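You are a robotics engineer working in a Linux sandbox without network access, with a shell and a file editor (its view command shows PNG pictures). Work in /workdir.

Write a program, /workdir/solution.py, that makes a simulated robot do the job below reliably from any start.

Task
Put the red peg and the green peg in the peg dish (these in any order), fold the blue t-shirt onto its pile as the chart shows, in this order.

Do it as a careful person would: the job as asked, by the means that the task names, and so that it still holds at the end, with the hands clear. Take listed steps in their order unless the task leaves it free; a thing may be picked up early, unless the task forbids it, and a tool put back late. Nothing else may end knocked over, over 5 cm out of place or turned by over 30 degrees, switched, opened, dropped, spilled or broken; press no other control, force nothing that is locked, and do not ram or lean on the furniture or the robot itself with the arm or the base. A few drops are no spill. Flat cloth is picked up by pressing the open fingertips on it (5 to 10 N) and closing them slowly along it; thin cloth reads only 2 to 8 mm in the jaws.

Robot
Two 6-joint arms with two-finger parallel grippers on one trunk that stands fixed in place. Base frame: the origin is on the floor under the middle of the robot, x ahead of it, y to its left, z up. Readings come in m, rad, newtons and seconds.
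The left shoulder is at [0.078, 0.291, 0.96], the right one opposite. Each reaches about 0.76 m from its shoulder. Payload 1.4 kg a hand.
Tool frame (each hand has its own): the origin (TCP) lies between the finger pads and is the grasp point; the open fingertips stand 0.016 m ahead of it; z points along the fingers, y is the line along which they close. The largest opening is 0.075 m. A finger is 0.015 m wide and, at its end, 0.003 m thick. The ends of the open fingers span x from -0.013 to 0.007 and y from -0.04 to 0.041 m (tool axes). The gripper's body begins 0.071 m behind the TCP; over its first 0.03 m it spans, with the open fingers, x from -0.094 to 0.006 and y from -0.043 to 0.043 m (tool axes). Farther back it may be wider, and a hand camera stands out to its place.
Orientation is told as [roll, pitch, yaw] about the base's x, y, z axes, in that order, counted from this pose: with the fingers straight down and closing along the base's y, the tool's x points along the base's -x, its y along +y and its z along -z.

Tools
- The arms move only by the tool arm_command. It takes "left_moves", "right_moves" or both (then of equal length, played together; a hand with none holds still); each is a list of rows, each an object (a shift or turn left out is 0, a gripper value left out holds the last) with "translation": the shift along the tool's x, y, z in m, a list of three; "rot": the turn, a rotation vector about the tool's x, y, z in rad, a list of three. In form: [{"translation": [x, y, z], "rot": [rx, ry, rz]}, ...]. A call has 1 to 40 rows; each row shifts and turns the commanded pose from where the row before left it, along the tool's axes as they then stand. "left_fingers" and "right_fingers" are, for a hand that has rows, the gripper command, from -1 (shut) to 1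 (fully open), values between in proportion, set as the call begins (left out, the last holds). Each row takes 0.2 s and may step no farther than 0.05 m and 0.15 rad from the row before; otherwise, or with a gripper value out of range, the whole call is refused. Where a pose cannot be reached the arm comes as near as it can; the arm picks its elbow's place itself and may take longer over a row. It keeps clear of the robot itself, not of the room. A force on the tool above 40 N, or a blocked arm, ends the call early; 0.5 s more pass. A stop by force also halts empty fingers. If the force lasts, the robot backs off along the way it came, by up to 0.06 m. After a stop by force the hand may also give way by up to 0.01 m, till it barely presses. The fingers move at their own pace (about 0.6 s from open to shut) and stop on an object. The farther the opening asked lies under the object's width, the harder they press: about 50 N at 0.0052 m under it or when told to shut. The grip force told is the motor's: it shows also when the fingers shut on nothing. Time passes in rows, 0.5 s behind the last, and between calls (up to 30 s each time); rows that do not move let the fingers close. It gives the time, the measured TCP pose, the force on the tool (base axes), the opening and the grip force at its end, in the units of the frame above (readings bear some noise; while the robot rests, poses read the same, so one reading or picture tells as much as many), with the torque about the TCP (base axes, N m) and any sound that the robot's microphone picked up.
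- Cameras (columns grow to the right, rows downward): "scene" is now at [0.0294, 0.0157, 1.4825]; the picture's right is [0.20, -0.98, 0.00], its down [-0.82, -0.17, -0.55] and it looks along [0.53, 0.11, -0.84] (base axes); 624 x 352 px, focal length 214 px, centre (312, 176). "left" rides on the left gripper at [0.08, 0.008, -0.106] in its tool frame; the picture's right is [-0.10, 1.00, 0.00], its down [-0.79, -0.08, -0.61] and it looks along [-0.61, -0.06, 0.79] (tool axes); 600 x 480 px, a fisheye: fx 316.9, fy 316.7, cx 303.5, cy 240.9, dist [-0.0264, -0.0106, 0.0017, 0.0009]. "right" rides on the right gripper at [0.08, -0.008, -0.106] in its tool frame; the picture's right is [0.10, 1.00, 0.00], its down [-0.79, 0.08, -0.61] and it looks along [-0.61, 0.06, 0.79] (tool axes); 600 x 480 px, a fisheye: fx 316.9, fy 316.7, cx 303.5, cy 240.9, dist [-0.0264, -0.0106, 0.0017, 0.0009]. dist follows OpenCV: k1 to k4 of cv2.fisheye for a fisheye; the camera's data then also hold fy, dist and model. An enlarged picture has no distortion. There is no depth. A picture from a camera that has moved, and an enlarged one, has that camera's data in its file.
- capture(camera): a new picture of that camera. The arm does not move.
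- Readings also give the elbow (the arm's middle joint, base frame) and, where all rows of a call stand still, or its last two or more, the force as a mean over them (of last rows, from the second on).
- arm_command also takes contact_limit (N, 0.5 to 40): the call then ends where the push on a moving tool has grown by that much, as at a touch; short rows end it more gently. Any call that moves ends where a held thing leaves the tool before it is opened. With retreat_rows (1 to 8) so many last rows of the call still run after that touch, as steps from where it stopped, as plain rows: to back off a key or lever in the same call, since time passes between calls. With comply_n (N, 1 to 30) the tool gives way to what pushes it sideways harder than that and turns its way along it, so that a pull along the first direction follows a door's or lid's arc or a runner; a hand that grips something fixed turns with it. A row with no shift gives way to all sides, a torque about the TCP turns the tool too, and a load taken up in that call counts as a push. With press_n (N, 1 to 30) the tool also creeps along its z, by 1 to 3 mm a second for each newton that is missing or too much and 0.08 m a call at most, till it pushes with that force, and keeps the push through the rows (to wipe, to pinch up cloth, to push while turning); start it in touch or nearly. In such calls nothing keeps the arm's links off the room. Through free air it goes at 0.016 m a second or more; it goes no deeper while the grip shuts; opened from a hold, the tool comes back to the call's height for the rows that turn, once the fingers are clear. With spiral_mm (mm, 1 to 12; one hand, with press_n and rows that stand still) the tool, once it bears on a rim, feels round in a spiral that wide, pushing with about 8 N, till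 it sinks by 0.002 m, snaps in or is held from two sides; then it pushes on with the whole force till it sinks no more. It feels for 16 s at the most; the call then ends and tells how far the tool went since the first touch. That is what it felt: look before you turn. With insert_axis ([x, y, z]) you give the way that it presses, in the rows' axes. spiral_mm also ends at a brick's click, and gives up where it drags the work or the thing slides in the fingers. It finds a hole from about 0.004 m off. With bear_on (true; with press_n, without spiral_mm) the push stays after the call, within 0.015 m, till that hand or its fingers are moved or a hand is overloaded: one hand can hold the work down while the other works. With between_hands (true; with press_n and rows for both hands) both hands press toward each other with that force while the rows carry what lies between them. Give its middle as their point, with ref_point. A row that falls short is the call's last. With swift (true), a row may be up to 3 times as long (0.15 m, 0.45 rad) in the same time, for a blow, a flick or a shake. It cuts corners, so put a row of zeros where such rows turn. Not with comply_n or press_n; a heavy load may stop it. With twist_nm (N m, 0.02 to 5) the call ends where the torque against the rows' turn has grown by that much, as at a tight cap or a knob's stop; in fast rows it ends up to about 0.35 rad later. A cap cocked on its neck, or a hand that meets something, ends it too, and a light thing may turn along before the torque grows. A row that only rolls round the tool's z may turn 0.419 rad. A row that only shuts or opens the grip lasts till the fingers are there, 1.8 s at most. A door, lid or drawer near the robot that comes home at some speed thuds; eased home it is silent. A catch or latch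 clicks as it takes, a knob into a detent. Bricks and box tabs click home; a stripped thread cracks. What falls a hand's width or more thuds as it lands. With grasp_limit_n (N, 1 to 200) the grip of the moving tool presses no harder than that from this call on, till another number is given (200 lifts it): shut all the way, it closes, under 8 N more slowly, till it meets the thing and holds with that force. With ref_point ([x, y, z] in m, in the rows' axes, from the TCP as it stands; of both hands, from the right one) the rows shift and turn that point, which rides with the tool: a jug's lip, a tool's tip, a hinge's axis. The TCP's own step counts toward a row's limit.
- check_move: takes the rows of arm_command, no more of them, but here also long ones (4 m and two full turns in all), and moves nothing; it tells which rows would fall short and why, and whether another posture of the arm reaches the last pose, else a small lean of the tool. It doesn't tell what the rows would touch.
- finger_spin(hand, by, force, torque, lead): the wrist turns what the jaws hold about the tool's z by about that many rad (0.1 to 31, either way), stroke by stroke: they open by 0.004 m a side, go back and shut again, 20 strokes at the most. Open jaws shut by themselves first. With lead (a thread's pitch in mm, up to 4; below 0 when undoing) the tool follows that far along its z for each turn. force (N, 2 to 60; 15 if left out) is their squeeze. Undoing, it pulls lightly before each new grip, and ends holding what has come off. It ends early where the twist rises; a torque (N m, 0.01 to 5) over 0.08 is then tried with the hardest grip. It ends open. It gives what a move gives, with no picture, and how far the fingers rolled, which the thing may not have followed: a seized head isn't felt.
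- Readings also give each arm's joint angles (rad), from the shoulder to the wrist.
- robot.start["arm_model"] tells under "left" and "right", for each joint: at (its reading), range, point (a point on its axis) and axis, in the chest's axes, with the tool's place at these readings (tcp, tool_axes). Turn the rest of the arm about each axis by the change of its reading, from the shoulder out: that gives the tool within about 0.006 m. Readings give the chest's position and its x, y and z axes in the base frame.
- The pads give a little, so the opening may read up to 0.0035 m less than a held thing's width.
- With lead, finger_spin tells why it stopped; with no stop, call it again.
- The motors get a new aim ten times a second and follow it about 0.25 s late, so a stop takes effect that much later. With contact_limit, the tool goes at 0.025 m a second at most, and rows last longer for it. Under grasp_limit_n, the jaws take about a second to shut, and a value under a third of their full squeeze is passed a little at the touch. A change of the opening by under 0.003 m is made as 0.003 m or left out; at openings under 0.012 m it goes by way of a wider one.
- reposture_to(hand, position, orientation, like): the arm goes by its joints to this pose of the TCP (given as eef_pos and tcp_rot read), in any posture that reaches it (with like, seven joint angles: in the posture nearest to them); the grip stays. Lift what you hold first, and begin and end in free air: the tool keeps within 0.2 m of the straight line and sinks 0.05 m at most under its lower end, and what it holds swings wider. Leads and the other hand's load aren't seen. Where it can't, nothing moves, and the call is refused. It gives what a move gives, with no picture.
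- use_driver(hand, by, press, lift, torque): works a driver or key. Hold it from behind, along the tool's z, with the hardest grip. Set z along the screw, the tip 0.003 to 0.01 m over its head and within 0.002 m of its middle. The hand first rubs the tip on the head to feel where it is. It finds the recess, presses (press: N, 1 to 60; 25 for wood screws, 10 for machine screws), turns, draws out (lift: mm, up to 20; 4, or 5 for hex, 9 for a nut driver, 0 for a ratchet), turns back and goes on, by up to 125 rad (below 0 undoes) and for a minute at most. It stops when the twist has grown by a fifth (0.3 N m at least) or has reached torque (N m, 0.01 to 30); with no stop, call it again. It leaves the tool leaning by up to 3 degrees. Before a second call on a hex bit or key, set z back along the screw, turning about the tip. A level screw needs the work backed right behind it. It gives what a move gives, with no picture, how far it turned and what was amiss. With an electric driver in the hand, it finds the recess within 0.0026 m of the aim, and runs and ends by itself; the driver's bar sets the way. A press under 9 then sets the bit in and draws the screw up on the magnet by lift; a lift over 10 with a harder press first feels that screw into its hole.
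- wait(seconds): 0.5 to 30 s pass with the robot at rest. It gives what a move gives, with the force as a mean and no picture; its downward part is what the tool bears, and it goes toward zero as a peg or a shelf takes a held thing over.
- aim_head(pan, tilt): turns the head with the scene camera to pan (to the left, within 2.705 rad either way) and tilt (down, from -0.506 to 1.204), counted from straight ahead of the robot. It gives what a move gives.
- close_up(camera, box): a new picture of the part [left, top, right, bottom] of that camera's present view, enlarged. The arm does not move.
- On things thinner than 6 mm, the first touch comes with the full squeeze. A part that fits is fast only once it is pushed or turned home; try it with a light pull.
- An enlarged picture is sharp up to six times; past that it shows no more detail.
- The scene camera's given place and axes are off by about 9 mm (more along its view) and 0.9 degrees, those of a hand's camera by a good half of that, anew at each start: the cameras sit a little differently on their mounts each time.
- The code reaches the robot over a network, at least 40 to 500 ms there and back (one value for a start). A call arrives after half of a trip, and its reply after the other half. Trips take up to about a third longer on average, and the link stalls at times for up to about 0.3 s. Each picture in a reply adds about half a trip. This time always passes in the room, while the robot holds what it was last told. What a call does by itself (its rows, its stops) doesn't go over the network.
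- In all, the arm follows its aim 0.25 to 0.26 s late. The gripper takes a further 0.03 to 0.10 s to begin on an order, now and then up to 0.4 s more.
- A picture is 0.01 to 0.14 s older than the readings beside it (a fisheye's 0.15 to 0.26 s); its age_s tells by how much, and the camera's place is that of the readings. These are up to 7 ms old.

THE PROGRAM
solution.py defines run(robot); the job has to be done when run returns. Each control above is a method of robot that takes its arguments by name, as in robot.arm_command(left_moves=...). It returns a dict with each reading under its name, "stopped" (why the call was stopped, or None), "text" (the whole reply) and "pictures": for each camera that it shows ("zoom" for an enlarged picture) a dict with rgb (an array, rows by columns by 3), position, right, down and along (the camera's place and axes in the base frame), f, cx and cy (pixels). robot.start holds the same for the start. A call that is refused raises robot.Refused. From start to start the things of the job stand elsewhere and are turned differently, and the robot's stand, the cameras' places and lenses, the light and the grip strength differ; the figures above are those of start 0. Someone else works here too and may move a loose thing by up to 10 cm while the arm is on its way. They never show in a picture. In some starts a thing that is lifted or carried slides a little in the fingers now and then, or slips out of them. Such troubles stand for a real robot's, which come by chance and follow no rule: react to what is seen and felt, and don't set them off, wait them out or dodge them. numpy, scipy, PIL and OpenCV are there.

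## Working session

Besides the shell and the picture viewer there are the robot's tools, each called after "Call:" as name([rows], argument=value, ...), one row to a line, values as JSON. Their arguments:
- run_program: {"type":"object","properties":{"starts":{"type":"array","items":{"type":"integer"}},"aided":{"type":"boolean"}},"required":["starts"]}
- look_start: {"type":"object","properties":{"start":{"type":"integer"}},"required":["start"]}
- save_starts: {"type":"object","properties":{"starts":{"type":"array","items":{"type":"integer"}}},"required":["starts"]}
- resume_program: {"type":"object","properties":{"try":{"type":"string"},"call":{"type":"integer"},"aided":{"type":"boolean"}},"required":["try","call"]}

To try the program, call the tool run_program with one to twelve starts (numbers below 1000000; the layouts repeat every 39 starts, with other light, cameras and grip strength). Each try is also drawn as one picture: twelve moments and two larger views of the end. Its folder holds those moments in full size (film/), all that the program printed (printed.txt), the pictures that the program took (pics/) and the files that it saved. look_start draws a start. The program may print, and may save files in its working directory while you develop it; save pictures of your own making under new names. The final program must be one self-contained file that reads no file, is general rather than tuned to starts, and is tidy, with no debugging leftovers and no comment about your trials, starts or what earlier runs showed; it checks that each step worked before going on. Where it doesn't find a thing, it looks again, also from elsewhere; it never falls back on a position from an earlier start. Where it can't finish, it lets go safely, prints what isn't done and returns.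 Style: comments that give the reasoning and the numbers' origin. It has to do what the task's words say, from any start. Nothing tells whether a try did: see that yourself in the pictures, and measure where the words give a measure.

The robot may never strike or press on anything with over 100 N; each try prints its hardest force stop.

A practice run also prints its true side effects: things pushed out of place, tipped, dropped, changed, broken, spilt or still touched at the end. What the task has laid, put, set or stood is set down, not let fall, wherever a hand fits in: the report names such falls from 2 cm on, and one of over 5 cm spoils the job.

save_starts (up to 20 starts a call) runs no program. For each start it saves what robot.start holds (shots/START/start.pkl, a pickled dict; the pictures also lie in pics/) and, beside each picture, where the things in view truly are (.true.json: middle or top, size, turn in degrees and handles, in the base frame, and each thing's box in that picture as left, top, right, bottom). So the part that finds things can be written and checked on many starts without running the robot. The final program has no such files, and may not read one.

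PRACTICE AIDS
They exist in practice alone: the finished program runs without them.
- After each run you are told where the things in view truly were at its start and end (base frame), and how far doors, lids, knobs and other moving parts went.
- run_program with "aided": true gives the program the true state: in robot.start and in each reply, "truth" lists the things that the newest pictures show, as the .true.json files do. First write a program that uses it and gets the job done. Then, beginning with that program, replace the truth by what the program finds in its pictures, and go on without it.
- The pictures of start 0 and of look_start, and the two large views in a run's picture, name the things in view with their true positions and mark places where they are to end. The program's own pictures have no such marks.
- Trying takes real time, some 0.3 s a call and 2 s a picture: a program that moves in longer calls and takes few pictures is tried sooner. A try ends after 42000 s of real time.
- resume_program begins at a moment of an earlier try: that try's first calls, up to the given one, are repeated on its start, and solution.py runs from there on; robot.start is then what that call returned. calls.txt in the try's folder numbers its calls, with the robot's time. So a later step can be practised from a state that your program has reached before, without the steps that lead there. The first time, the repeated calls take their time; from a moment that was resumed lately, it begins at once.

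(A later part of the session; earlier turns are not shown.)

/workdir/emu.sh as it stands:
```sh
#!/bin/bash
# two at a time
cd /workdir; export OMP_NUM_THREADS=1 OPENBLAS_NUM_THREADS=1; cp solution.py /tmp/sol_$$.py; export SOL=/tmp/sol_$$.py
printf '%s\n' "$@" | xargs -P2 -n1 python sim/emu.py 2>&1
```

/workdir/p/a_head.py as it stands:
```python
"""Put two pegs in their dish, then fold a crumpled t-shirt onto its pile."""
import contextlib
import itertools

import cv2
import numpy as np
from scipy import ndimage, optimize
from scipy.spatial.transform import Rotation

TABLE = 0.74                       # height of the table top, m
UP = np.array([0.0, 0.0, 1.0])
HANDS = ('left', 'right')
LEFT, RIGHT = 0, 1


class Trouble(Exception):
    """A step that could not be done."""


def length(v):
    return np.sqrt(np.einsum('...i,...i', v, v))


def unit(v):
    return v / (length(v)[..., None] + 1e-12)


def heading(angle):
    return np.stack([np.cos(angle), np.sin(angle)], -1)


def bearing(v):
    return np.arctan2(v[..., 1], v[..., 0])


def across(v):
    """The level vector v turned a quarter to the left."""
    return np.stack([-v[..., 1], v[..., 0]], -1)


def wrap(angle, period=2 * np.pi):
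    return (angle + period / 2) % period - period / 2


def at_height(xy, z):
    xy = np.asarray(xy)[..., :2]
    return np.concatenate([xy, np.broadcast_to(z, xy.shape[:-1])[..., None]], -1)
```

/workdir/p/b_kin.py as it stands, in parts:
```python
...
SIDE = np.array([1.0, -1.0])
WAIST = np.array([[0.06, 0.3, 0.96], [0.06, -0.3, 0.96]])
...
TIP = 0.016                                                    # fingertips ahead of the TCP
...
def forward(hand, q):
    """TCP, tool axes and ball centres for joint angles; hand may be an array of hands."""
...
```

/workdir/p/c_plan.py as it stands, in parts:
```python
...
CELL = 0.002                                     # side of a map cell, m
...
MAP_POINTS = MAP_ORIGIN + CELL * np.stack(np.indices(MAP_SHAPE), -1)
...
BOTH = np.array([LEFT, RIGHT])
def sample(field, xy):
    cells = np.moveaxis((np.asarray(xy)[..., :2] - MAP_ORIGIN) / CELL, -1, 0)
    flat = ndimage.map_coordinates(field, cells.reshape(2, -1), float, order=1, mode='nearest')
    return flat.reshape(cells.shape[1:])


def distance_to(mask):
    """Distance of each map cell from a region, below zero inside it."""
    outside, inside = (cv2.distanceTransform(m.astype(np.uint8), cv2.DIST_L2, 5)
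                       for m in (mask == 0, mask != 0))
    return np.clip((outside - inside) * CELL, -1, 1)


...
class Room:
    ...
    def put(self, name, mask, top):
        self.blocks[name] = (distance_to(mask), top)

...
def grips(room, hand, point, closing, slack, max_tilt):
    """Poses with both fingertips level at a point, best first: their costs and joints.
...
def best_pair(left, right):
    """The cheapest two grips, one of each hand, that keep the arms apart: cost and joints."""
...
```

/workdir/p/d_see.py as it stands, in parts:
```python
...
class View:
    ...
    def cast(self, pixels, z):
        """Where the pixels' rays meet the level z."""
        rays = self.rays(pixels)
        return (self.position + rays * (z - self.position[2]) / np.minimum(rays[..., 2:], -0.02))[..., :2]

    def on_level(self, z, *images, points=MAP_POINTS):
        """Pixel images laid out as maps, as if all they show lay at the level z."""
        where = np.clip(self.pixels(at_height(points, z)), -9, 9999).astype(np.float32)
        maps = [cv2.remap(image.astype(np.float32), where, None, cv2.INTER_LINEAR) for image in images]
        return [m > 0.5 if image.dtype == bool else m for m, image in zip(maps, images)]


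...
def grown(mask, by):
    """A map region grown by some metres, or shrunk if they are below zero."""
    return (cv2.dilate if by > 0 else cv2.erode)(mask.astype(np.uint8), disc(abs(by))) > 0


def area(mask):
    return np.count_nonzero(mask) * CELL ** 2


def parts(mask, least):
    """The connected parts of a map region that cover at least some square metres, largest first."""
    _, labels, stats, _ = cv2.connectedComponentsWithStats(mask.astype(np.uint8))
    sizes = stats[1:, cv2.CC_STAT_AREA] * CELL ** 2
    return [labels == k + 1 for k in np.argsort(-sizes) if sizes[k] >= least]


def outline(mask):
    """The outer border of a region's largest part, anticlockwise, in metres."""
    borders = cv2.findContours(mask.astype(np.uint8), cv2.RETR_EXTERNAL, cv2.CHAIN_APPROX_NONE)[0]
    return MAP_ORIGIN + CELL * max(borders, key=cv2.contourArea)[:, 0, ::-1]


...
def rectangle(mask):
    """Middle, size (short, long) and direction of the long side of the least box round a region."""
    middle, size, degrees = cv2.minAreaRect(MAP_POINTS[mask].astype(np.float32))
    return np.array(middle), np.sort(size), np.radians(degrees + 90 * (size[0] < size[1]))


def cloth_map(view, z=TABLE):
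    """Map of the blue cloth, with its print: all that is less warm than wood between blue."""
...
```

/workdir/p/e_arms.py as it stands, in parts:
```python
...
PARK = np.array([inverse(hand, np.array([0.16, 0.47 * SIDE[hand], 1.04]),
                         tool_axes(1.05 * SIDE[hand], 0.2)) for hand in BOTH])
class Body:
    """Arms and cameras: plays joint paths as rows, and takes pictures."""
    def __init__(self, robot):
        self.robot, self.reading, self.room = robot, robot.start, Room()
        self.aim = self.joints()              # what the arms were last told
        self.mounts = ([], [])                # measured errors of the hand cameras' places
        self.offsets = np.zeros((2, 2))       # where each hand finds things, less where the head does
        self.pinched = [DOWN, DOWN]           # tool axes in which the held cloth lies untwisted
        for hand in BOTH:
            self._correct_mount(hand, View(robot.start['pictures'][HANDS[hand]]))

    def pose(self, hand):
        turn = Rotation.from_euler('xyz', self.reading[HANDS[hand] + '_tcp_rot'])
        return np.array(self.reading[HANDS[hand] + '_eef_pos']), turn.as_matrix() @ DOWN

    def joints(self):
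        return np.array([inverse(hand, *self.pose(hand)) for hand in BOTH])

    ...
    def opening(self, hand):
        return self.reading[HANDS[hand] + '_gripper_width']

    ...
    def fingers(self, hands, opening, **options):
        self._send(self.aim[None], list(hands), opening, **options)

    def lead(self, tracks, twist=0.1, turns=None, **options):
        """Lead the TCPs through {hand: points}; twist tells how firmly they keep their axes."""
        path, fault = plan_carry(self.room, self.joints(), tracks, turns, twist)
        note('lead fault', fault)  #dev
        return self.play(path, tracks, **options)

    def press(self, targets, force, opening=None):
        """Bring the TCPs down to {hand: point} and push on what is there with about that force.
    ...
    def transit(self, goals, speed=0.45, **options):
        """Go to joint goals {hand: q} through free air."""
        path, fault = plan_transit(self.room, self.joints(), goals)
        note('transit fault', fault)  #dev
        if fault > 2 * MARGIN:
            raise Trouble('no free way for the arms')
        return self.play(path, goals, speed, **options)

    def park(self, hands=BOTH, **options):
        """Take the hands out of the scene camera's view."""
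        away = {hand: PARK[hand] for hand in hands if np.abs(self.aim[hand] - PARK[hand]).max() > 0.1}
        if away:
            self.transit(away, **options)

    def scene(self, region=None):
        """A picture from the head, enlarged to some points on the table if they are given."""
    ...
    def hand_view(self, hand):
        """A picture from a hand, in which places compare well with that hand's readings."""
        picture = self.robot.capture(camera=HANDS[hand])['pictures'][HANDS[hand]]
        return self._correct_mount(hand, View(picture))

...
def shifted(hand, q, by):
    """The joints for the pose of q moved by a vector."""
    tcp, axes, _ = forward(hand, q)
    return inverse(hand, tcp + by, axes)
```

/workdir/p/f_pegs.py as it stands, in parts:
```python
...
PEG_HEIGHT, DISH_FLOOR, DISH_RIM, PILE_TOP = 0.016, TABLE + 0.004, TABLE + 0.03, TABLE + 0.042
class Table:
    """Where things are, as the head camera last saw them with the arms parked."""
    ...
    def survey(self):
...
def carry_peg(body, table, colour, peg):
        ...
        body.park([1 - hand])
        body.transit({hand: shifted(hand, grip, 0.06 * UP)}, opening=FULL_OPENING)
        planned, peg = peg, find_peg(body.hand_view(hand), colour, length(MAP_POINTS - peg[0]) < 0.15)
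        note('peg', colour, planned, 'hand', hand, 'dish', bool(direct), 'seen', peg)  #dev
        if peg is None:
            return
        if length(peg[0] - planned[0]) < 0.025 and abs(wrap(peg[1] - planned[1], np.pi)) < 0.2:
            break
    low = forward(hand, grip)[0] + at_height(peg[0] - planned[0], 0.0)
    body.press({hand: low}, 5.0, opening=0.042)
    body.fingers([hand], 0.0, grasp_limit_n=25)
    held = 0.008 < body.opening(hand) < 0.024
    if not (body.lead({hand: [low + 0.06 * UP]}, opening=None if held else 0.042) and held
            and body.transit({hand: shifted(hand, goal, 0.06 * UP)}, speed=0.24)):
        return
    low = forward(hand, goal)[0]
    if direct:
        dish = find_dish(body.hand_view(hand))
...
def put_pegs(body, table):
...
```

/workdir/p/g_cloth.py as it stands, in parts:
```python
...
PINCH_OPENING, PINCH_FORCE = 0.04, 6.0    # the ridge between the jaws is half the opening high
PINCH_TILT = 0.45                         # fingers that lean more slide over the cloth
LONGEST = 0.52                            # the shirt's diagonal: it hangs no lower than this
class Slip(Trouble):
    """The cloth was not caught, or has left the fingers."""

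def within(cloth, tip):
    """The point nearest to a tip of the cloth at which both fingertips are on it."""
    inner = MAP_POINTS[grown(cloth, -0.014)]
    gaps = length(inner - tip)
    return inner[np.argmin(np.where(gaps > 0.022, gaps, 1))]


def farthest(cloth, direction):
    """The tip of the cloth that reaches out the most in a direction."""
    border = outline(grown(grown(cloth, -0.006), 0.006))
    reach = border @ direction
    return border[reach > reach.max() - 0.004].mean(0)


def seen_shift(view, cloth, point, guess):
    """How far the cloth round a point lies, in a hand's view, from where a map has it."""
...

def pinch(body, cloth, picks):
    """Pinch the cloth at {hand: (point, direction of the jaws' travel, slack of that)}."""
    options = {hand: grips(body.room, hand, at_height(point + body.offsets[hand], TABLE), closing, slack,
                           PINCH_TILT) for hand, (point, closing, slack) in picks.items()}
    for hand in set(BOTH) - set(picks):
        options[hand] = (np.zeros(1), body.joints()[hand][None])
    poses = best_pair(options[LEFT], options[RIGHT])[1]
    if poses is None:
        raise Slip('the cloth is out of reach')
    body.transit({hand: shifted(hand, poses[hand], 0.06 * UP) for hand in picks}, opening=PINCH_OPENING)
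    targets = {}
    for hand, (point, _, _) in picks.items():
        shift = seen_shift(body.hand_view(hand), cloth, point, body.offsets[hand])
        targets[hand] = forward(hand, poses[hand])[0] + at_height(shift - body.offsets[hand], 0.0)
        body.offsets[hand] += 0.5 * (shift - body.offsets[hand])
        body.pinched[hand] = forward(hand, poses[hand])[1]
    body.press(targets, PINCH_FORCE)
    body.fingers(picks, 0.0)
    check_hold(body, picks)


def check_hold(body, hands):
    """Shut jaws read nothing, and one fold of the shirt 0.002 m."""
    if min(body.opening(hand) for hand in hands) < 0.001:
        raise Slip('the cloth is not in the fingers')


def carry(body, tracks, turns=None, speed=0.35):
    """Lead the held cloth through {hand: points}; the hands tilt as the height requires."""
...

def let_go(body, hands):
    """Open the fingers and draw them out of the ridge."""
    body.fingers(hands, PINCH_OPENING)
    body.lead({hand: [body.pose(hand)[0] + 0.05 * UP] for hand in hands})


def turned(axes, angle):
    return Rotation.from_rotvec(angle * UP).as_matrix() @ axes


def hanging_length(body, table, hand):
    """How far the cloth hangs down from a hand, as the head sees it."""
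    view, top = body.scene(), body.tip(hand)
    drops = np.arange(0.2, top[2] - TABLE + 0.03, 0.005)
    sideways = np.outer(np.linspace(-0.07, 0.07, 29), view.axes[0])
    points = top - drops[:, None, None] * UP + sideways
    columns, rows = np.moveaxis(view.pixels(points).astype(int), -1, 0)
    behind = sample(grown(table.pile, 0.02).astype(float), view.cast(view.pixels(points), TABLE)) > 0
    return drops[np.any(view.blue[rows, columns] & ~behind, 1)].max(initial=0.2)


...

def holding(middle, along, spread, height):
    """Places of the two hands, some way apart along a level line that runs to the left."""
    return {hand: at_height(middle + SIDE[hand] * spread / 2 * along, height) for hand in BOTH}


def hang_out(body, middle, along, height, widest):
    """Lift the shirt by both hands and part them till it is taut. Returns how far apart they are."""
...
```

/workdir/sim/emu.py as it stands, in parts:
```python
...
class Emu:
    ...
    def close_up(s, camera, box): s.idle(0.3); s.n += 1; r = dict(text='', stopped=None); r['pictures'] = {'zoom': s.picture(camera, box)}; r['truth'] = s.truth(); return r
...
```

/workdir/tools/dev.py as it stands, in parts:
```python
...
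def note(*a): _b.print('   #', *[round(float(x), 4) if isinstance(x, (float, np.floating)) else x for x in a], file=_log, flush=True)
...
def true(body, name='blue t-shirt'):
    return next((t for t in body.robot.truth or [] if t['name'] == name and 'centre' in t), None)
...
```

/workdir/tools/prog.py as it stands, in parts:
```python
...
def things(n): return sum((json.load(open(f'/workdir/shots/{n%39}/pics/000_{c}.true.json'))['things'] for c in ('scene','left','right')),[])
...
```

```bash
cd /workdir && python - <<'E'
def sub(f,a,b):
    s=open(f).read(); assert s.count(a)==1,(f,a,s.count(a)); open(f,'w').write(s.replace(a,b))
sub('p/e_arms.py','''        self.offsets = np.zeros((2, 2))       # where each hand finds things, less where the head does
''','''        self.offsets = ([np.zeros(2)], [np.zeros(2)])   # where a hand found things, less where the head did
''')
sub('p/f_pegs.py','''    low = forward(hand, grip)[0] + at_height(peg[0] - planned[0], 0.0)
''','''    low = forward(hand, grip)[0] + at_height(peg[0] - planned[0], 0.0)
''')
s=open('p/g_cloth.py').read()
a=s.index('def pinch('); b=s.index('def check_hold')
s=s[:a]+'''def pinch(body, cloth, picks, opening=PINCH_OPENING):
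    """Pinch the cloth at {hand: (point, direction of the jaws' travel, slack of that)}.

    Returns the points of the map that the hands have truly come to.
    """
    guess = [np.median(offsets, 0) for offsets in body.offsets]
    options = {hand: grips(body.room, hand, at_height(point + guess[hand], TABLE), closing, slack, PINCH_TILT)
               for hand, (point, closing, slack) in picks.items()}
    for hand in set(BOTH) - set(picks):
        options[hand] = (np.zeros(1), body.joints()[hand][None])
    poses = best_pair(options[LEFT], options[RIGHT])[1]
    if poses is None:
        raise Slip('the cloth is out of reach')
    body.transit({hand: shifted(hand, poses[hand], 0.06 * UP) for hand in picks}, opening=opening)
    targets = {}
    for hand, (point, _, _) in picks.items():
        body.offsets[hand].append(seen_shift(body.hand_view(hand), cloth, point, guess[hand]))
        tcp, body.pinched[hand], _ = forward(hand, poses[hand])
        targets[hand] = tcp + at_height(body.offsets[hand][-1] - guess[hand], 0.0)
        note('pinch', hand, point, 'closing', np.degrees(bearing(body.pinched[hand][:, 1])), 'tilt', np.arccos(-body.pinched[hand][2, 2]))  #dev
    body.press(targets, PINCH_FORCE)
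    body.fingers(picks, 0.0)
    check_hold(body, picks)
    return {hand: body.tip(hand)[:2] - body.offsets[hand][-1] for hand in picks}


'''+s[b:]
a=s.index('def let_go('); b=s.index('def turned')
s=s[:a]+'''def let_go(body, hands, opening=PINCH_OPENING):
    """Open the fingers and draw them out of the ridge."""
    body.fingers(hands, opening)
    body.lead({hand: [body.pose(hand)[0] + 0.05 * UP] for hand in hands})


def put_down(body, spots, level=TABLE, opening=PINCH_OPENING):
    """Set the fingertips down at {hand: point} and open them there, which spreads the ridges again."""
    targets = {}
    for hand, spot in spots.items():
        axes = body.pose(hand)[1]
        targets[hand] = at_height(spot, level + 0.004 + 0.007 * abs(axes[2, 0])) - TIP * axes[:, 2]
    body.press(targets, 3.0)
    look(body, 'down')  #dev
    let_go(body, spots, opening)


'''+s[b:]
a=s.index('def hanging_length'); b=s.index('def holding')
s=s[:a]+'''def hanging_length(body, table, top):
    """How far the cloth hangs down from a point, as the head sees it."""
    view = body.scene()
    drops = np.arange(0.2, top[2] - TABLE + 0.03, 0.005)
    pixels = view.pixels(top - drops[:, None, None] * UP + np.outer(np.linspace(-0.08, 0.08, 33), view.axes[0]))
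    columns, rows = np.moveaxis(np.clip(pixels, 0, np.array(view.blue.shape[::-1]) - 1).astype(int), -1, 0)
    behind = sample(grown(table.pile, 0.02).astype(float), view.cast(pixels, TABLE)) > 0
    hung = drops[np.any(view.blue[rows, columns] & ~behind, 1)].max(initial=0.2)
    note('hung', hung)  #dev
    return hung


'''+s[b:]
open('p/g_cloth.py','w').write(s)
E
cat > p/h_fold.py <<'E'
# ---------------------------------------------------------------- spreading and folding the shirt
# The shirt is worked on lying sideways: "out" runs across it, away from the robot, "along" to the left.
HALF_BODY, SHIRT_LENGTH, HALF_SPAN = 0.155, 0.43, 0.225
FOLDED_WIDTH, FOLDED_LENGTH = 0.183, 0.222     # between the chart's size and that of the pile
HEM_HOLD, SLEEVE_HOLD = 0.127, 0.17            # how far from the middle line the fingertips hold a side


class Stage:
    """The place on the table where the shirt is spread: within both hands' reach, and clear of things."""

    def __init__(self, table):
        x, y, turn = (a.ravel() for a in np.meshgrid(
            np.arange(0.25, 0.6, 0.01), np.arange(-0.36, 0.36, 0.015), np.arange(-1.0, 0.55, 0.1)))
        middle, out = np.stack([x, y], -1)[:, None], heading(turn)[:, None]

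        def spots(outs, alongs):
            outs, alongs = (a.reshape(-1, 1) for a in np.meshgrid(outs, alongs))
            return middle + outs * out + alongs * across(out)

        def excess(values):
            return np.maximum(values, 0).max(1)

        covered = spots([-0.1, 0, 0.1, 0.2, 0.28], np.linspace(-0.23, 0.23, 5))
        cost = (3 * excess(0.025 - sample(distance_to(table.pile | table.chart), covered))
                + 3 * excess(0.01 - sample(table.depth, covered))
                + 2 * excess(0.02 - sample(distance_to(table.dish), covered))
                + 2 * excess(0.27 - spots([-0.11], [-0.18, 0.18])[..., 0]) + 0.02 * turn ** 2)
        for hand in BOTH:
            corners = np.hstack([spots([0.137], [0.197 * SIDE[hand]]), spots([0.18], [0.14 * SIDE[hand]])])
            beyond = excess(length(corners - WAIST[hand, :2]) - 0.48)
            cost += 6 * beyond ** 2
        best = np.argmin(cost)
        self.middle, self.out, self.along = middle[best, 0], out[best, 0], across(out[best, 0])
        note('stage', self.middle, turn[best], 'cost', cost[best])  #dev

    def at(self, out, along=0.0):
        return self.middle + out * self.out + along * self.along


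def find_shirt(body, table, near):
    """An enlarged picture round a point, and the map of the shirt that lies there."""
    view = body.scene(near + np.array([[-0.22, -0.36], [0.3, 0.36], [-0.22, 0.36], [0.3, -0.36]]))
    found = parts(cloth_map(view, TABLE + 0.003) & ~grown(table.pile, 0.012), 0.004)
    if not found:
        raise Slip('the shirt is not where it was laid')
    return view, min(found, key=lambda part: length(MAP_POINTS[part] - near).min())


def trail(body, table, stage, hand):
    """Hang the shirt from one hand and draw its lowest end out on the table. Returns its length."""
    side, start = SIDE[hand], body.pose(hand)[0]
    carry(body, {hand: [at_height(start, max(start[2], TABLE + 0.2)),
                        at_height(stage.at(0.04, -0.08 * side), TABLE + LONGEST + 0.03)]}, speed=0.45)
    hung = hanging_length(body, table, body.tip(hand))
    carry(body, {hand: [at_height(stage.at(0.04, -0.05 * side), TABLE + hung),
                        at_height(stage.at(0.0, 0.33 * side), TABLE + max(hung - 0.27, 0.1))]})
    return hung


def take_a_side(body, table, stage):
    """From any heap, get a hem corner into one hand and the sleeve of that side into the other.

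    The lowest end of a hanging shirt is a corner, and the lowest end under a corner is the one
    across from it. Under that diagonal hangs the other sleeve, nearer to the hem corner's hand.
    Returns the hand that has the sleeve.
    """
    table.survey()
    cloth = find_shirt(body, table, MAP_POINTS[table.shirt].mean(0))[1]
    border, centre = outline(grown(grown(cloth, -0.008), 0.008)), MAP_POINTS[cloth].mean(0)
    reach = length(border[:, None] - WAIST[:, :2])
    best = np.argmax(length(border - centre) - 2 * np.maximum(reach.min(1) - 0.53, 0)
                     - 2 * np.maximum(0.03 - sample(table.depth, border), 0))
    hand = int(np.argmin(reach[best]))
    pinch(body, cloth, {hand: (within(cloth, border[best]), bearing(border[best] - centre), np.pi / 2)})
    for last in (False, False, True):
        hung = trail(body, table, stage, hand)
        cloth = find_shirt(body, table, stage.middle)[1]
        tip = farthest(cloth, -SIDE[hand] * stage.along)
        pinch(body, cloth, {1 - hand: (within(cloth, tip), bearing(stage.out), 1.2)})
        if hung > 0.46 or last:
            break
        let_go(body, [hand])
        body.park([hand])
        hand = 1 - hand
    spread = hang_out(body, stage.at(0.2), stage.along, TABLE + 0.34, LONGEST)
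    hung = hanging_length(body, table, (body.tip(LEFT) + body.tip(RIGHT)) / 2)
    stops = [holding(stage.at(out), stage.along, spread, TABLE + height)
             for out, height in ((0.18, hung), (-0.08, 0.08))]
    carry(body, {hand: [stop[hand] for stop in stops] for hand in BOTH})
    tip = farthest(find_shirt(body, table, stage.middle)[1], stage.out)
    hand = int(np.argmax([length(body.tip(hand)[:2] - tip) for hand in BOTH]))
    carry(body, {hand: [at_height(stage.at(-0.05, 0.16 * SIDE[hand]), TABLE + 0.05)]})
    body.fingers([hand], PINCH_OPENING)
    body.park([hand])
    cloth = find_shirt(body, table, stage.middle)[1]
    tip = farthest(cloth & (length(MAP_POINTS - tip) < 0.13), unit(stage.out + 0.6 * SIDE[hand] * stage.along))
    pinch(body, cloth, {hand: (within(cloth, tip), bearing(stage.out), np.pi / 2)})
    return hand


def lay_and_fold(body, stage, sleeve_hand, widest):
    """Lay the shirt down toward the robot, held by one side, and fold that side back over it."""
    spread = hang_out(body, stage.at(0.255), stage.along, TABLE + 0.43, widest)
    look(body, 'hung')  #dev
    fold, tracks, spots = -FOLDED_WIDTH / 2, {}, {}
    for hand in BOTH:
        hold = SLEEVE_HOLD if hand == sleeve_hand else HEM_HOLD
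        flap = hold + fold
        along = SIDE[hand] * spread / 2 - 0.025 * SIDE[sleeve_hand]
        # The hands run ahead of the cloth at first, so that its far tips are drawn out flat.
        way = ((0.255, 0.255 + hold), (0.23, 0.215 + hold), (-0.04, 0.07 + hold),
               (fold - 0.02, flap), (fold + 0.5 * flap, 0.75 * flap))
        tracks[hand] = [at_height(stage.at(out, along), TABLE + TIP + height) for out, height in way]
        spots[hand] = stage.at(fold + flap - 0.005, along)
    carry(body, tracks, speed=0.3)
    put_down(body, spots)
    body.park()


def side_of(cloth, outward, part=(0.15, 0.85)):
    """A point on the straight side of a map region that faces outward, and that side's own normal.

    part tells which share of the side is used, counted from its right end to its left.
    """
    border = outline(cloth)
    for _ in range(2):
        sideways, reach = border @ across(outward), border @ outward
        places = sideways.min() + np.ptp(sideways) * np.linspace(*part, 25)
        edge = np.array([reach[np.abs(sideways - place) < 2 * CELL].max() for place in places])
        slope, level = stats.siegelslopes(edge, places)
        point = places.mean() * across(outward) + (level + slope * places.mean() + CELL / 2) * outward
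        outward = unit(outward - slope * across(outward))
    return point, outward


class Spread:
    """The shirt as it lies with its near side folded in, measured from that fold and the hem."""

    def __init__(self, view, cloth, stage):
        self.cloth = cloth
        fold, near = side_of(cloth, -stage.out)
        self.out, points = -near, MAP_POINTS[cloth]
        sleeve = farthest(cloth, self.out)
        self.sleeve_hand = LEFT if (sleeve - points.mean(0)) @ across(self.out) > 0 else RIGHT
        self.up = SIDE[self.sleeve_hand] * across(self.out)
        hem, down = side_of(cloth, -self.up, (0.25, 0.6) if self.sleeve_hand == LEFT else (0.4, 0.75))
        self.origin = fold + ((hem - fold) @ self.up) * self.up
        out, up = (points - self.origin) @ self.out, (points - self.origin) @ self.up
        self.length, self.span = up.max(), out.max()
        self.widths = [out[np.abs(up - place) < CELL].max(initial=0) for place in (0.03, 0.2)]
        blue, light = view.on_level(TABLE + 0.003, view.blue, view.light)
        self.face_up = area(grown(cloth, -0.01) & ~blue & (light > np.log(110))) > 0.0002
        self.corners = {1 - self.sleeve_hand: within(cloth, farthest(cloth, unit(self.out - self.up))),
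                        self.sleeve_hand: within(cloth, farthest(cloth, unit(self.out + 0.4 * self.up))
                                                 - 0.035 * self.out + 0.02 * self.up, 0.012)}
        self.known = (area(cloth) > 0.075 and length(self.corners[LEFT] - self.corners[RIGHT]) > 0.27
                      and self.length < SHIRT_LENGTH + 0.05)
        self.neat = (self.known and self.length > SHIRT_LENGTH - 0.04 and self.span - self.widths[1] > 0.03
                     and all(abs(width - HALF_BODY - FOLDED_WIDTH / 2) < 0.035 for width in self.widths))
        note('spread: area', area(cloth), 'length', self.length, 'span', self.span, 'widths', np.array(self.widths), 'face up', self.face_up, 'known', self.known, 'neat', self.neat, 'hem skew', np.degrees(np.arcsin(down @ self.out)))  #dev

    def pinch_far_side(self, body):
        return pinch(body, self.cloth, {hand: (point, bearing(self.out), np.pi / 2)
                                        for hand, point in self.corners.items()})


def fold_far_side(body, shirt):
    tracks, spots = {}, {}
    for hand, point in shirt.pinch_far_side(body).items():
        flap = (point - shirt.origin) @ shirt.out - FOLDED_WIDTH
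        fold = point + body.offsets[hand][-1] - flap * shirt.out
        tracks[hand] = [at_height(fold + flap * np.cos(angle) * shirt.out, TABLE + TIP + 0.75 * flap * np.sin(angle))
                        for angle in (0.7, 1.5, 2.3)]
        spots[hand] = fold - (flap - 0.015) * shirt.out
    carry(body, tracks, speed=0.15)
    put_down(body, spots)
    body.park()


def box_of(cloth, up):
    """Middle, direction, width and length of a folded shirt that lies roughly along a direction."""
    (left, to_left), (right, to_right) = side_of(cloth, across(up)), side_of(cloth, -across(up))
    aside = unit(to_left - to_right)
    up = -across(aside)
    low, high = side_of(cloth, -up, (0.25, 0.75))[0] @ up, farthest(cloth, up) @ up + 0.002
    note('box', (left - right) @ aside, high - low, 'taper', np.degrees(np.arcsin(to_left @ up + to_right @ up)), rectangle(cloth)[1])  #dev
    return (left + right) @ aside / 2 * aside + (low + high) / 2 * up, up, (left - right) @ aside, high - low


def nearer_hand(*points):
    return int(np.argmin([max(length(point - WAIST[hand, :2]) - spare for point, spare in points) for hand in BOTH]))


def fold_hem_up(body, cloth, up):
    middle, up, _, long = box_of(cloth, up)
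    hem, fold = middle - (long / 2 - HEM_INSET) * up, middle + (long / 2 - FOLDED_LENGTH) * up
    hand = nearer_hand((hem, 0.0), (2 * fold - hem, 0.07))
    point = pinch(body, cloth, {hand: (hem, bearing(up) + HEM_CLOSING, 0.3)}, HEM_OPENING)[hand]
    flap, start = (fold - point) @ up, point + body.offsets[hand][-1]
    way = ((0.15, 0.035), (0.5, 0.07), (1.0, 0.075), (1.5, 0.065), (1.85, 0.045))
    carry(body, {hand: [at_height(start + share * flap * up, TABLE + TIP + height) for share, height in way]}, speed=0.2)
    put_down(body, {hand: start + (2 * flap - 0.02) * up}, TABLE + 0.006, HEM_OPENING)
    body.park()


def find_print(view, z, region):
    """Where the sun of a face-up shirt is, and the direction from the waves under it to the collar."""
    yellow, blue, light = view.on_level(z, view.yellow, view.blue, view.light)
    suns = parts(grown(yellow & region & cloth_map(view, z), -0.006), 0.0004)
    if not suns:
        return None
    sun = MAP_POINTS[suns[0]].mean(0)
    white = ~blue & ~yellow & (light > np.log(110)) & (np.abs(length(MAP_POINTS - sun) - 0.07) < 0.022)
    waves = MAP_POINTS[white & grown(cloth_map(view, z), -0.006)]
    return (sun, unit(sun - waves.mean(0))) if len(waves) > 30 else None


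def put_on_pile(body, table, cloth, up):
    """Lift the folded shirt by its fold, and lay it on the pile the other way up."""
    middle, up, _, long = box_of(cloth, up)
    around = grown(table.pile, 0.04)
    sun, collar = find_print(body.scene(MAP_POINTS[around][::50]), PILE_TOP - 0.005, around)
    edge, end = middle - (long / 2 - EDGE_INSET) * up, sun - (long - 0.122 - EDGE_INSET) * collar
    hand = nearer_hand((edge, 0.0), (end, 0.0), (end + 0.23 * collar, 0.12))
    pinch(body, cloth, {hand: (edge, bearing(up) + EDGE_CLOSING, 0.2)}, EDGE_OPENING)
    # The lower half, with the collar, faces the way it is lifted from; that face has to end up on top.
    turn = wrap(bearing(collar) - bearing(-up))
    start, end = body.tip(hand)[:2], end + np.median(body.offsets[hand], 0)
    carry(body, {hand: [at_height(start + 0.1 * up, TABLE + 0.14), at_height(start + 0.17 * up, TABLE + 0.3)]}, speed=0.2)
    look(body, 'lifted')  #dev
    body.pinched[hand] = turned(body.pinched[hand], turn)
    carry(body, {hand: [at_height(end + 0.22 * collar, PILE_TOP + 0.26)]}, speed=0.2)
    look(body, 'over')  #dev
    carry(body, {hand: [at_height(end + out * collar, PILE_TOP + TIP + height)
                        for out, height in ((0.2, 0.2), (0.1, 0.11), (0.02, 0.045))]}, speed=0.15)
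    body.room.blocks.pop('pile')
    put_down(body, {hand: end}, PILE_TOP + 0.004, EDGE_OPENING)
    body.room.put('pile', table.pile, PILE_TOP + 0.02)
    body.park()


def fold_shirt(body, table):
    stage, shirt = Stage(table), None
    for _ in range(ROUNDS):
        try:
            if shirt and shirt.known:
                shirt.pinch_far_side(body)
                lay_and_fold(body, stage, shirt.sleeve_hand, 0.0)
            else:
                lay_and_fold(body, stage, take_a_side(body, table, stage), 0.38)
            shirt = Spread(*find_shirt(body, table, stage.middle), stage)
            if shirt.neat and not shirt.face_up:
                fold_far_side(body, shirt)
                fold_hem_up(body, find_shirt(body, table, stage.middle)[1], shirt.up)
                put_on_pile(body, table, find_shirt(body, table, stage.middle)[1], shirt.up)
                body.scene(MAP_POINTS[grown(table.pile, 0.06)][::50])
                return
        except Slip as slip:
            note('SLIP', slip)  #dev
            held = [hand for hand in BOTH if 0.001 < body.opening(hand) < 0.03]
            if held:
                carry(body, {hand: [at_height(stage.at(0.1, 0.08 * SIDE[hand]), max(body.tip(hand)[2], TABLE + 0.1)),
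                                    at_height(stage.at(0.0, 0.15 * SIDE[hand]), TABLE + 0.06)] for hand in held})
            let_go(body, BOTH)
            body.park()
            shirt = Spread(*find_shirt(body, table, stage.middle), stage)
    raise Trouble('the shirt is not folded')
E
python - <<'E'
def sub(f,a,b):
    s=open(f).read(); assert s.count(a)==1,(f,a,s.count(a)); open(f,'w').write(s.replace(a,b))
sub('/workdir/p/a_head.py','import ndimage, optimize','import ndimage, stats')
sub('/workdir/p/d_see.py','''_, labels, stats, _ = cv2.connectedComponentsWithStats(mask.astype(np.uint8))
    sizes = stats[1:''','''_, labels, facts, _ = cv2.connectedComponentsWithStats(mask.astype(np.uint8))
    sizes = facts[1:''')
sub('/workdir/p/g_cloth.py','''def within(cloth, tip):''','''def within(cloth, tip, least=0.022):''')
sub('/workdir/p/g_cloth.py','''gaps > 0.022''','''gaps > least''')
E
cat >> tools/dev.py <<'E'
def look(body, tag):
    p = np.array([body.tip(h) for h in BOTH if np.abs(body.aim[h] - PARK[h]).max() > 0.2]); m = p.mean(0)
    c = body.wide.pixels(m - UP * max(m[2] - TABLE - 0.04, 0) / 2 + [0.04, 0, 0]); r = np.array([110, 62]) * (1.4 if m[2] > 1.05 else 1.0)
    body.robot.close_up(camera='scene', box=np.clip([c - r, c + r], 0, [624, 352]).astype(int).ravel().tolist()); tell(body, tag)
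def tell(body, tag):
    t = true(body); note('TRUE', tag, t and {k: t.get(k) for k in ('own_corners', 'neck', 'lies_open', 'top_z')}, 'tips', body.tip(0), body.tip(1))
_fs = find_shirt
def find_shirt(body, table, near):
    r = _fs(body, table, near); tell(body, 'seen'); return r
E
cat > e.py <<'E'
ROUNDS = 4
HEM_INSET, HEM_CLOSING, HEM_OPENING = 0.022, 0.0, 0.04
EDGE_INSET, EDGE_CLOSING, EDGE_OPENING = 0.015, 0.0, 0.04
def main(robot):
    body = Body(robot); table = Table(body)
    put_pegs(body, table); note('PEGS DONE')
    fold_shirt(body, table); note('ALL DONE')
E
./build.sh && time TB=900 ./emu.sh 2 5; python tools/sheet.py view/a.png 6 0.48 /tmp/emu/2/*zoom.png /tmp/emu/5/*zoom.png; grep -h "spread:\|SLIP\|box\|stage\|DONE" /tmp/emu/{2,5}/log.txt | grep "#"
```

```text
2 t=228 awake 154 calls 186 real 189 [(13.4, 'peg let go 1 mm up'), (35.6, 'peg let go -3 mm up'), (75.3, 'overstretched'), (122.3, 'pinch missed'), (182.4, 'overstretched'), (221.3, 'pinch missed')] pegs [27, 17] Traceback (most recent call last):
  File "solution.py", line 1194, in run
    try: main(Spy(robot))
         ~~~~^^^^^^^^^^^^
  File "solution.py", line 1211, in main
    fold_shirt(body, table); note('ALL DONE')
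    ~~~~~~~~~~^^^^^^^^^^^^^
  File "solution.py", line 1167, in fold_shirt
    raise Trouble('the shirt is not folded')
Trouble: the shirt is not folded


5 t=249 awake 180 calls 211 real 213 [(13.8, 'peg let go -0 mm up'), (71.5, 'overstretched')] pegs [26, 21] Traceback (most recent call last):
  File "solution.py", line 1194, in run
    try: main(Spy(robot))
         ~~~~^^^^^^^^^^^^
  File "solution.py", line 1211, in main
    fold_shirt(body, table); note('ALL DONE')
    ~~~~~~~~~~^^^^^^^^^^^^^
  File "solution.py", line 1167, in fold_shirt
    raise Trouble('the shirt is not folded')
Trouble: the shirt is not folded


   # PEGS DONE
   # stage [0.38 0.  ] -0.0 cost 0.0243
   # spread: area 0.064 length 0.4116 span 0.2166 widths [0.136 0.149] face up True known False neat False hem skew -6.1551
   # SLIP the cloth is not in the fingers
   # spread: area 0.0401 length 0.1983 span 0.1876 widths [0.172 0.075] face up False known False neat False hem skew -49.7574
   # spread: area 0.0394 length 0.3571 span 0.1609 widths [0.089 0.126] face up True known False neat False hem skew 0.0
   # SLIP the cloth is not in the fingers
   # spread: area 0.0394 length 0.3571 span 0.1609 widths [0.088 0.126] face up True known False neat False hem skew 0.0
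   # PEGS DONE
   # stage [0.38 0.03] -0.0 cost 0.0261
   # spread: area 0.0554 length 0.4011 span 0.1791 widths [0.103 0.148] face up True known False neat False hem skew -23.4323
   # spread: area 0.0503 length 0.3883 span 0.153 widths [0.111 0.148] face up True known False neat False hem skew 62.4386
   # SLIP the cloth is out of reach
   # spread: area 0.0522 length 0.367 span 0.2039 widths [0.109 0.198] face up True known False neat False hem skew -29.6798
   # spread: area 0.0388 length 0.2881 span 0.1621 widths [0.126 0.122] face up True known False neat False hem skew 56.0927
real	3m34.766s
user	6m37.030s
sys	0m1.729s
```

View /workdir/view/a.png

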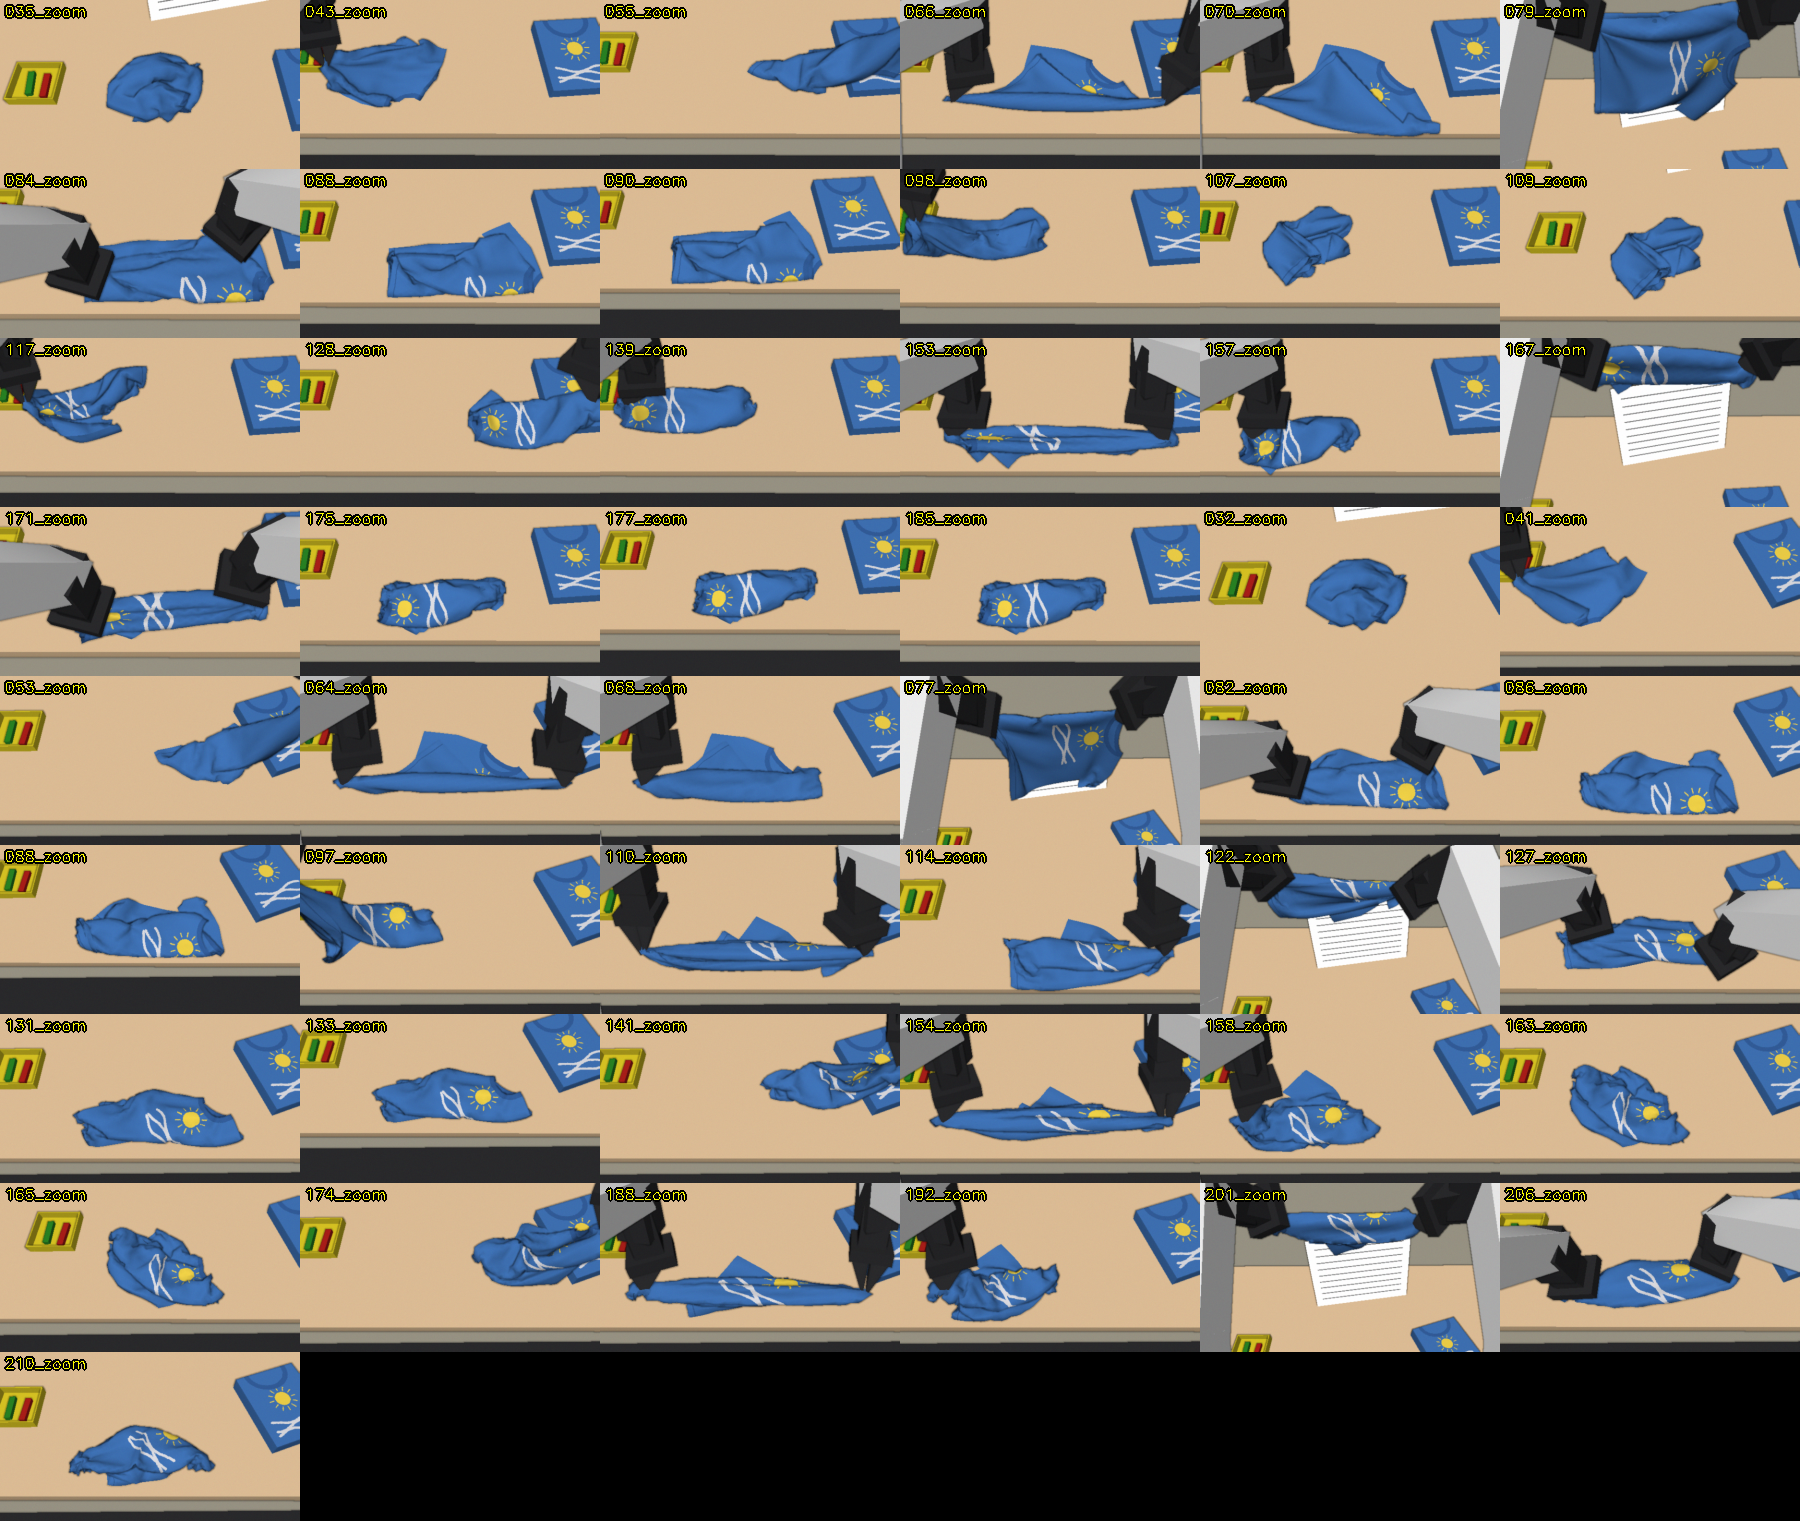

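```bash
cd /workdir && awk '/TRUE hung/{f++} f==1' /tmp/emu/2/log.txt | head -32 | cut -c1-330
```

```text
   # TRUE hung {'own_corners': [[0.658, 0.2, 1.183], [0.602, 0.184, 0.948], [0.662, -0.139, 0.842], [0.701, -0.126, 1.157]], 'neck': [0.638, -0.229, 1.062], 'lies_open': None, 'top_z': np.float64(1.205)} tips [0.646 0.185 1.157] [ 0.649 -0.183  1.16 ]
   # lead fault 0.0008
 79 t=97.4 cpu 0.1 real 3 arm_command left_moves=12 right_moves=12 swift=True
      l p=[0.303 0.215 0.781] F=[1.5, -8.5, 0.0] w=0.0032
      r p=[ 0.336 -0.16   0.822] F=[0.4, 8.1, -2.5] w=0.0032
   # lag mm [-8.  3. -1.] [4. 3. 8.] mrad [ -4.  14. -22.  -4.   2.  -9.] [-6. 22.  8. -6. -8. -8.]
   # press fault 0.0005
 80 t=99.1 cpu 0.0 real 2 arm_command left_moves=5 right_moves=5
      l p=[0.309 0.215 0.756] F=[-0.7, -11.4, -0.7] w=0.0032
      r p=[ 0.36  -0.162  0.76 ] F=[-4.8, 8.1, 2.0] w=0.0032
   # lag mm [ 1. -1.  3.] [6. 3. 9.] mrad [-4. 12. -0. -4. -6. -7.] [ -5.  26.   7.  -7. -10.  -5.]
 81 t=100.0 cpu 0.0 real 1 arm_command left_moves=1 right_moves=1
      l p=[0.309 0.214 0.756] F=[0.5, -6.2, 3.7] w=0.0032
      r p=[ 0.36  -0.162  0.76 ] F=[0.4, 9.5, 0.7] w=0.0032
   # lag mm [10. -2.  7.] [7. 2. 9.] mrad [  0.  20.  10.   4. -17.   2.] [ -0.  25.   8.  -7. -10.   1.]
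 82 t=100.9 cpu 0.0 real 1 arm_command right_moves=1
      r p=[ 0.36  -0.162  0.76 ] F=[-2.7, 7.7, 3.7] w=0.0032
   # lag mm [7. 2. 9.] mrad [  0.  26.   7.  -7. -10.   1.]
 83 t=None cpu 0.0 real 0 close_up camera=scene box=[193, 149, 413, 273]
   # TRUE down {'own_corners': [[0.329, 0.225, 0.747], [0.396, 0.193, 0.741], [0.483, -0.156, 0.743], [0.395, -0.114, 0.744]], 'neck': [0.311, -0.21, 0.756], 'lies_open': None, 'top_z': np.float64(0.787)} tips [0.31  0.214 0.74 ] [ 0.362 -0.161  0.744]
 84 t=102.1 cpu 0.0 real 1 arm_command left_moves=1 left_fingers=0.07 right_moves=1 right_fingers=0.07
      l p=[0.309 0.214 0.756] F=[-0.1, -0.4, 3.6] w=0.04
      r p=[ 0.36  -0.162  0.76 ] F=[0.1, -2.5, -2.2] w=0.04
   # lag mm [10. -2.  7.] [7. 2. 9.] mrad [  0.  20.  10.   4. -17.   2.] [  0.  26.   7.  -7. -10.   1.]
   # lead fault 0.0009
 85 t=103.2 cpu 0.0 real 1 arm_command left_moves=2 right_moves=2
      l p=[0.308 0.215 0.804] F=[-2.7, -1.1, 0.9] w=0.04
      r p=[ 0.361 -0.161  0.81 ] F=[-0.5, -2.1, 0.8] w=0.04
   # lag mm [-6.  3. -6.] [-3. -1. -6.] mrad [  2.  -8. -22.  15.   5.   4.] [  0. -11. -11.   9.   1.  -0.]
   # transit fault -0.0
 86 t=105.9 cpu 0.0 real 0 arm_command left_moves=10 right_moves=10 swift=True
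      l p=[0.16  0.469 1.038] F=[-0.1, -0.2, -2.0] w=0.04
```

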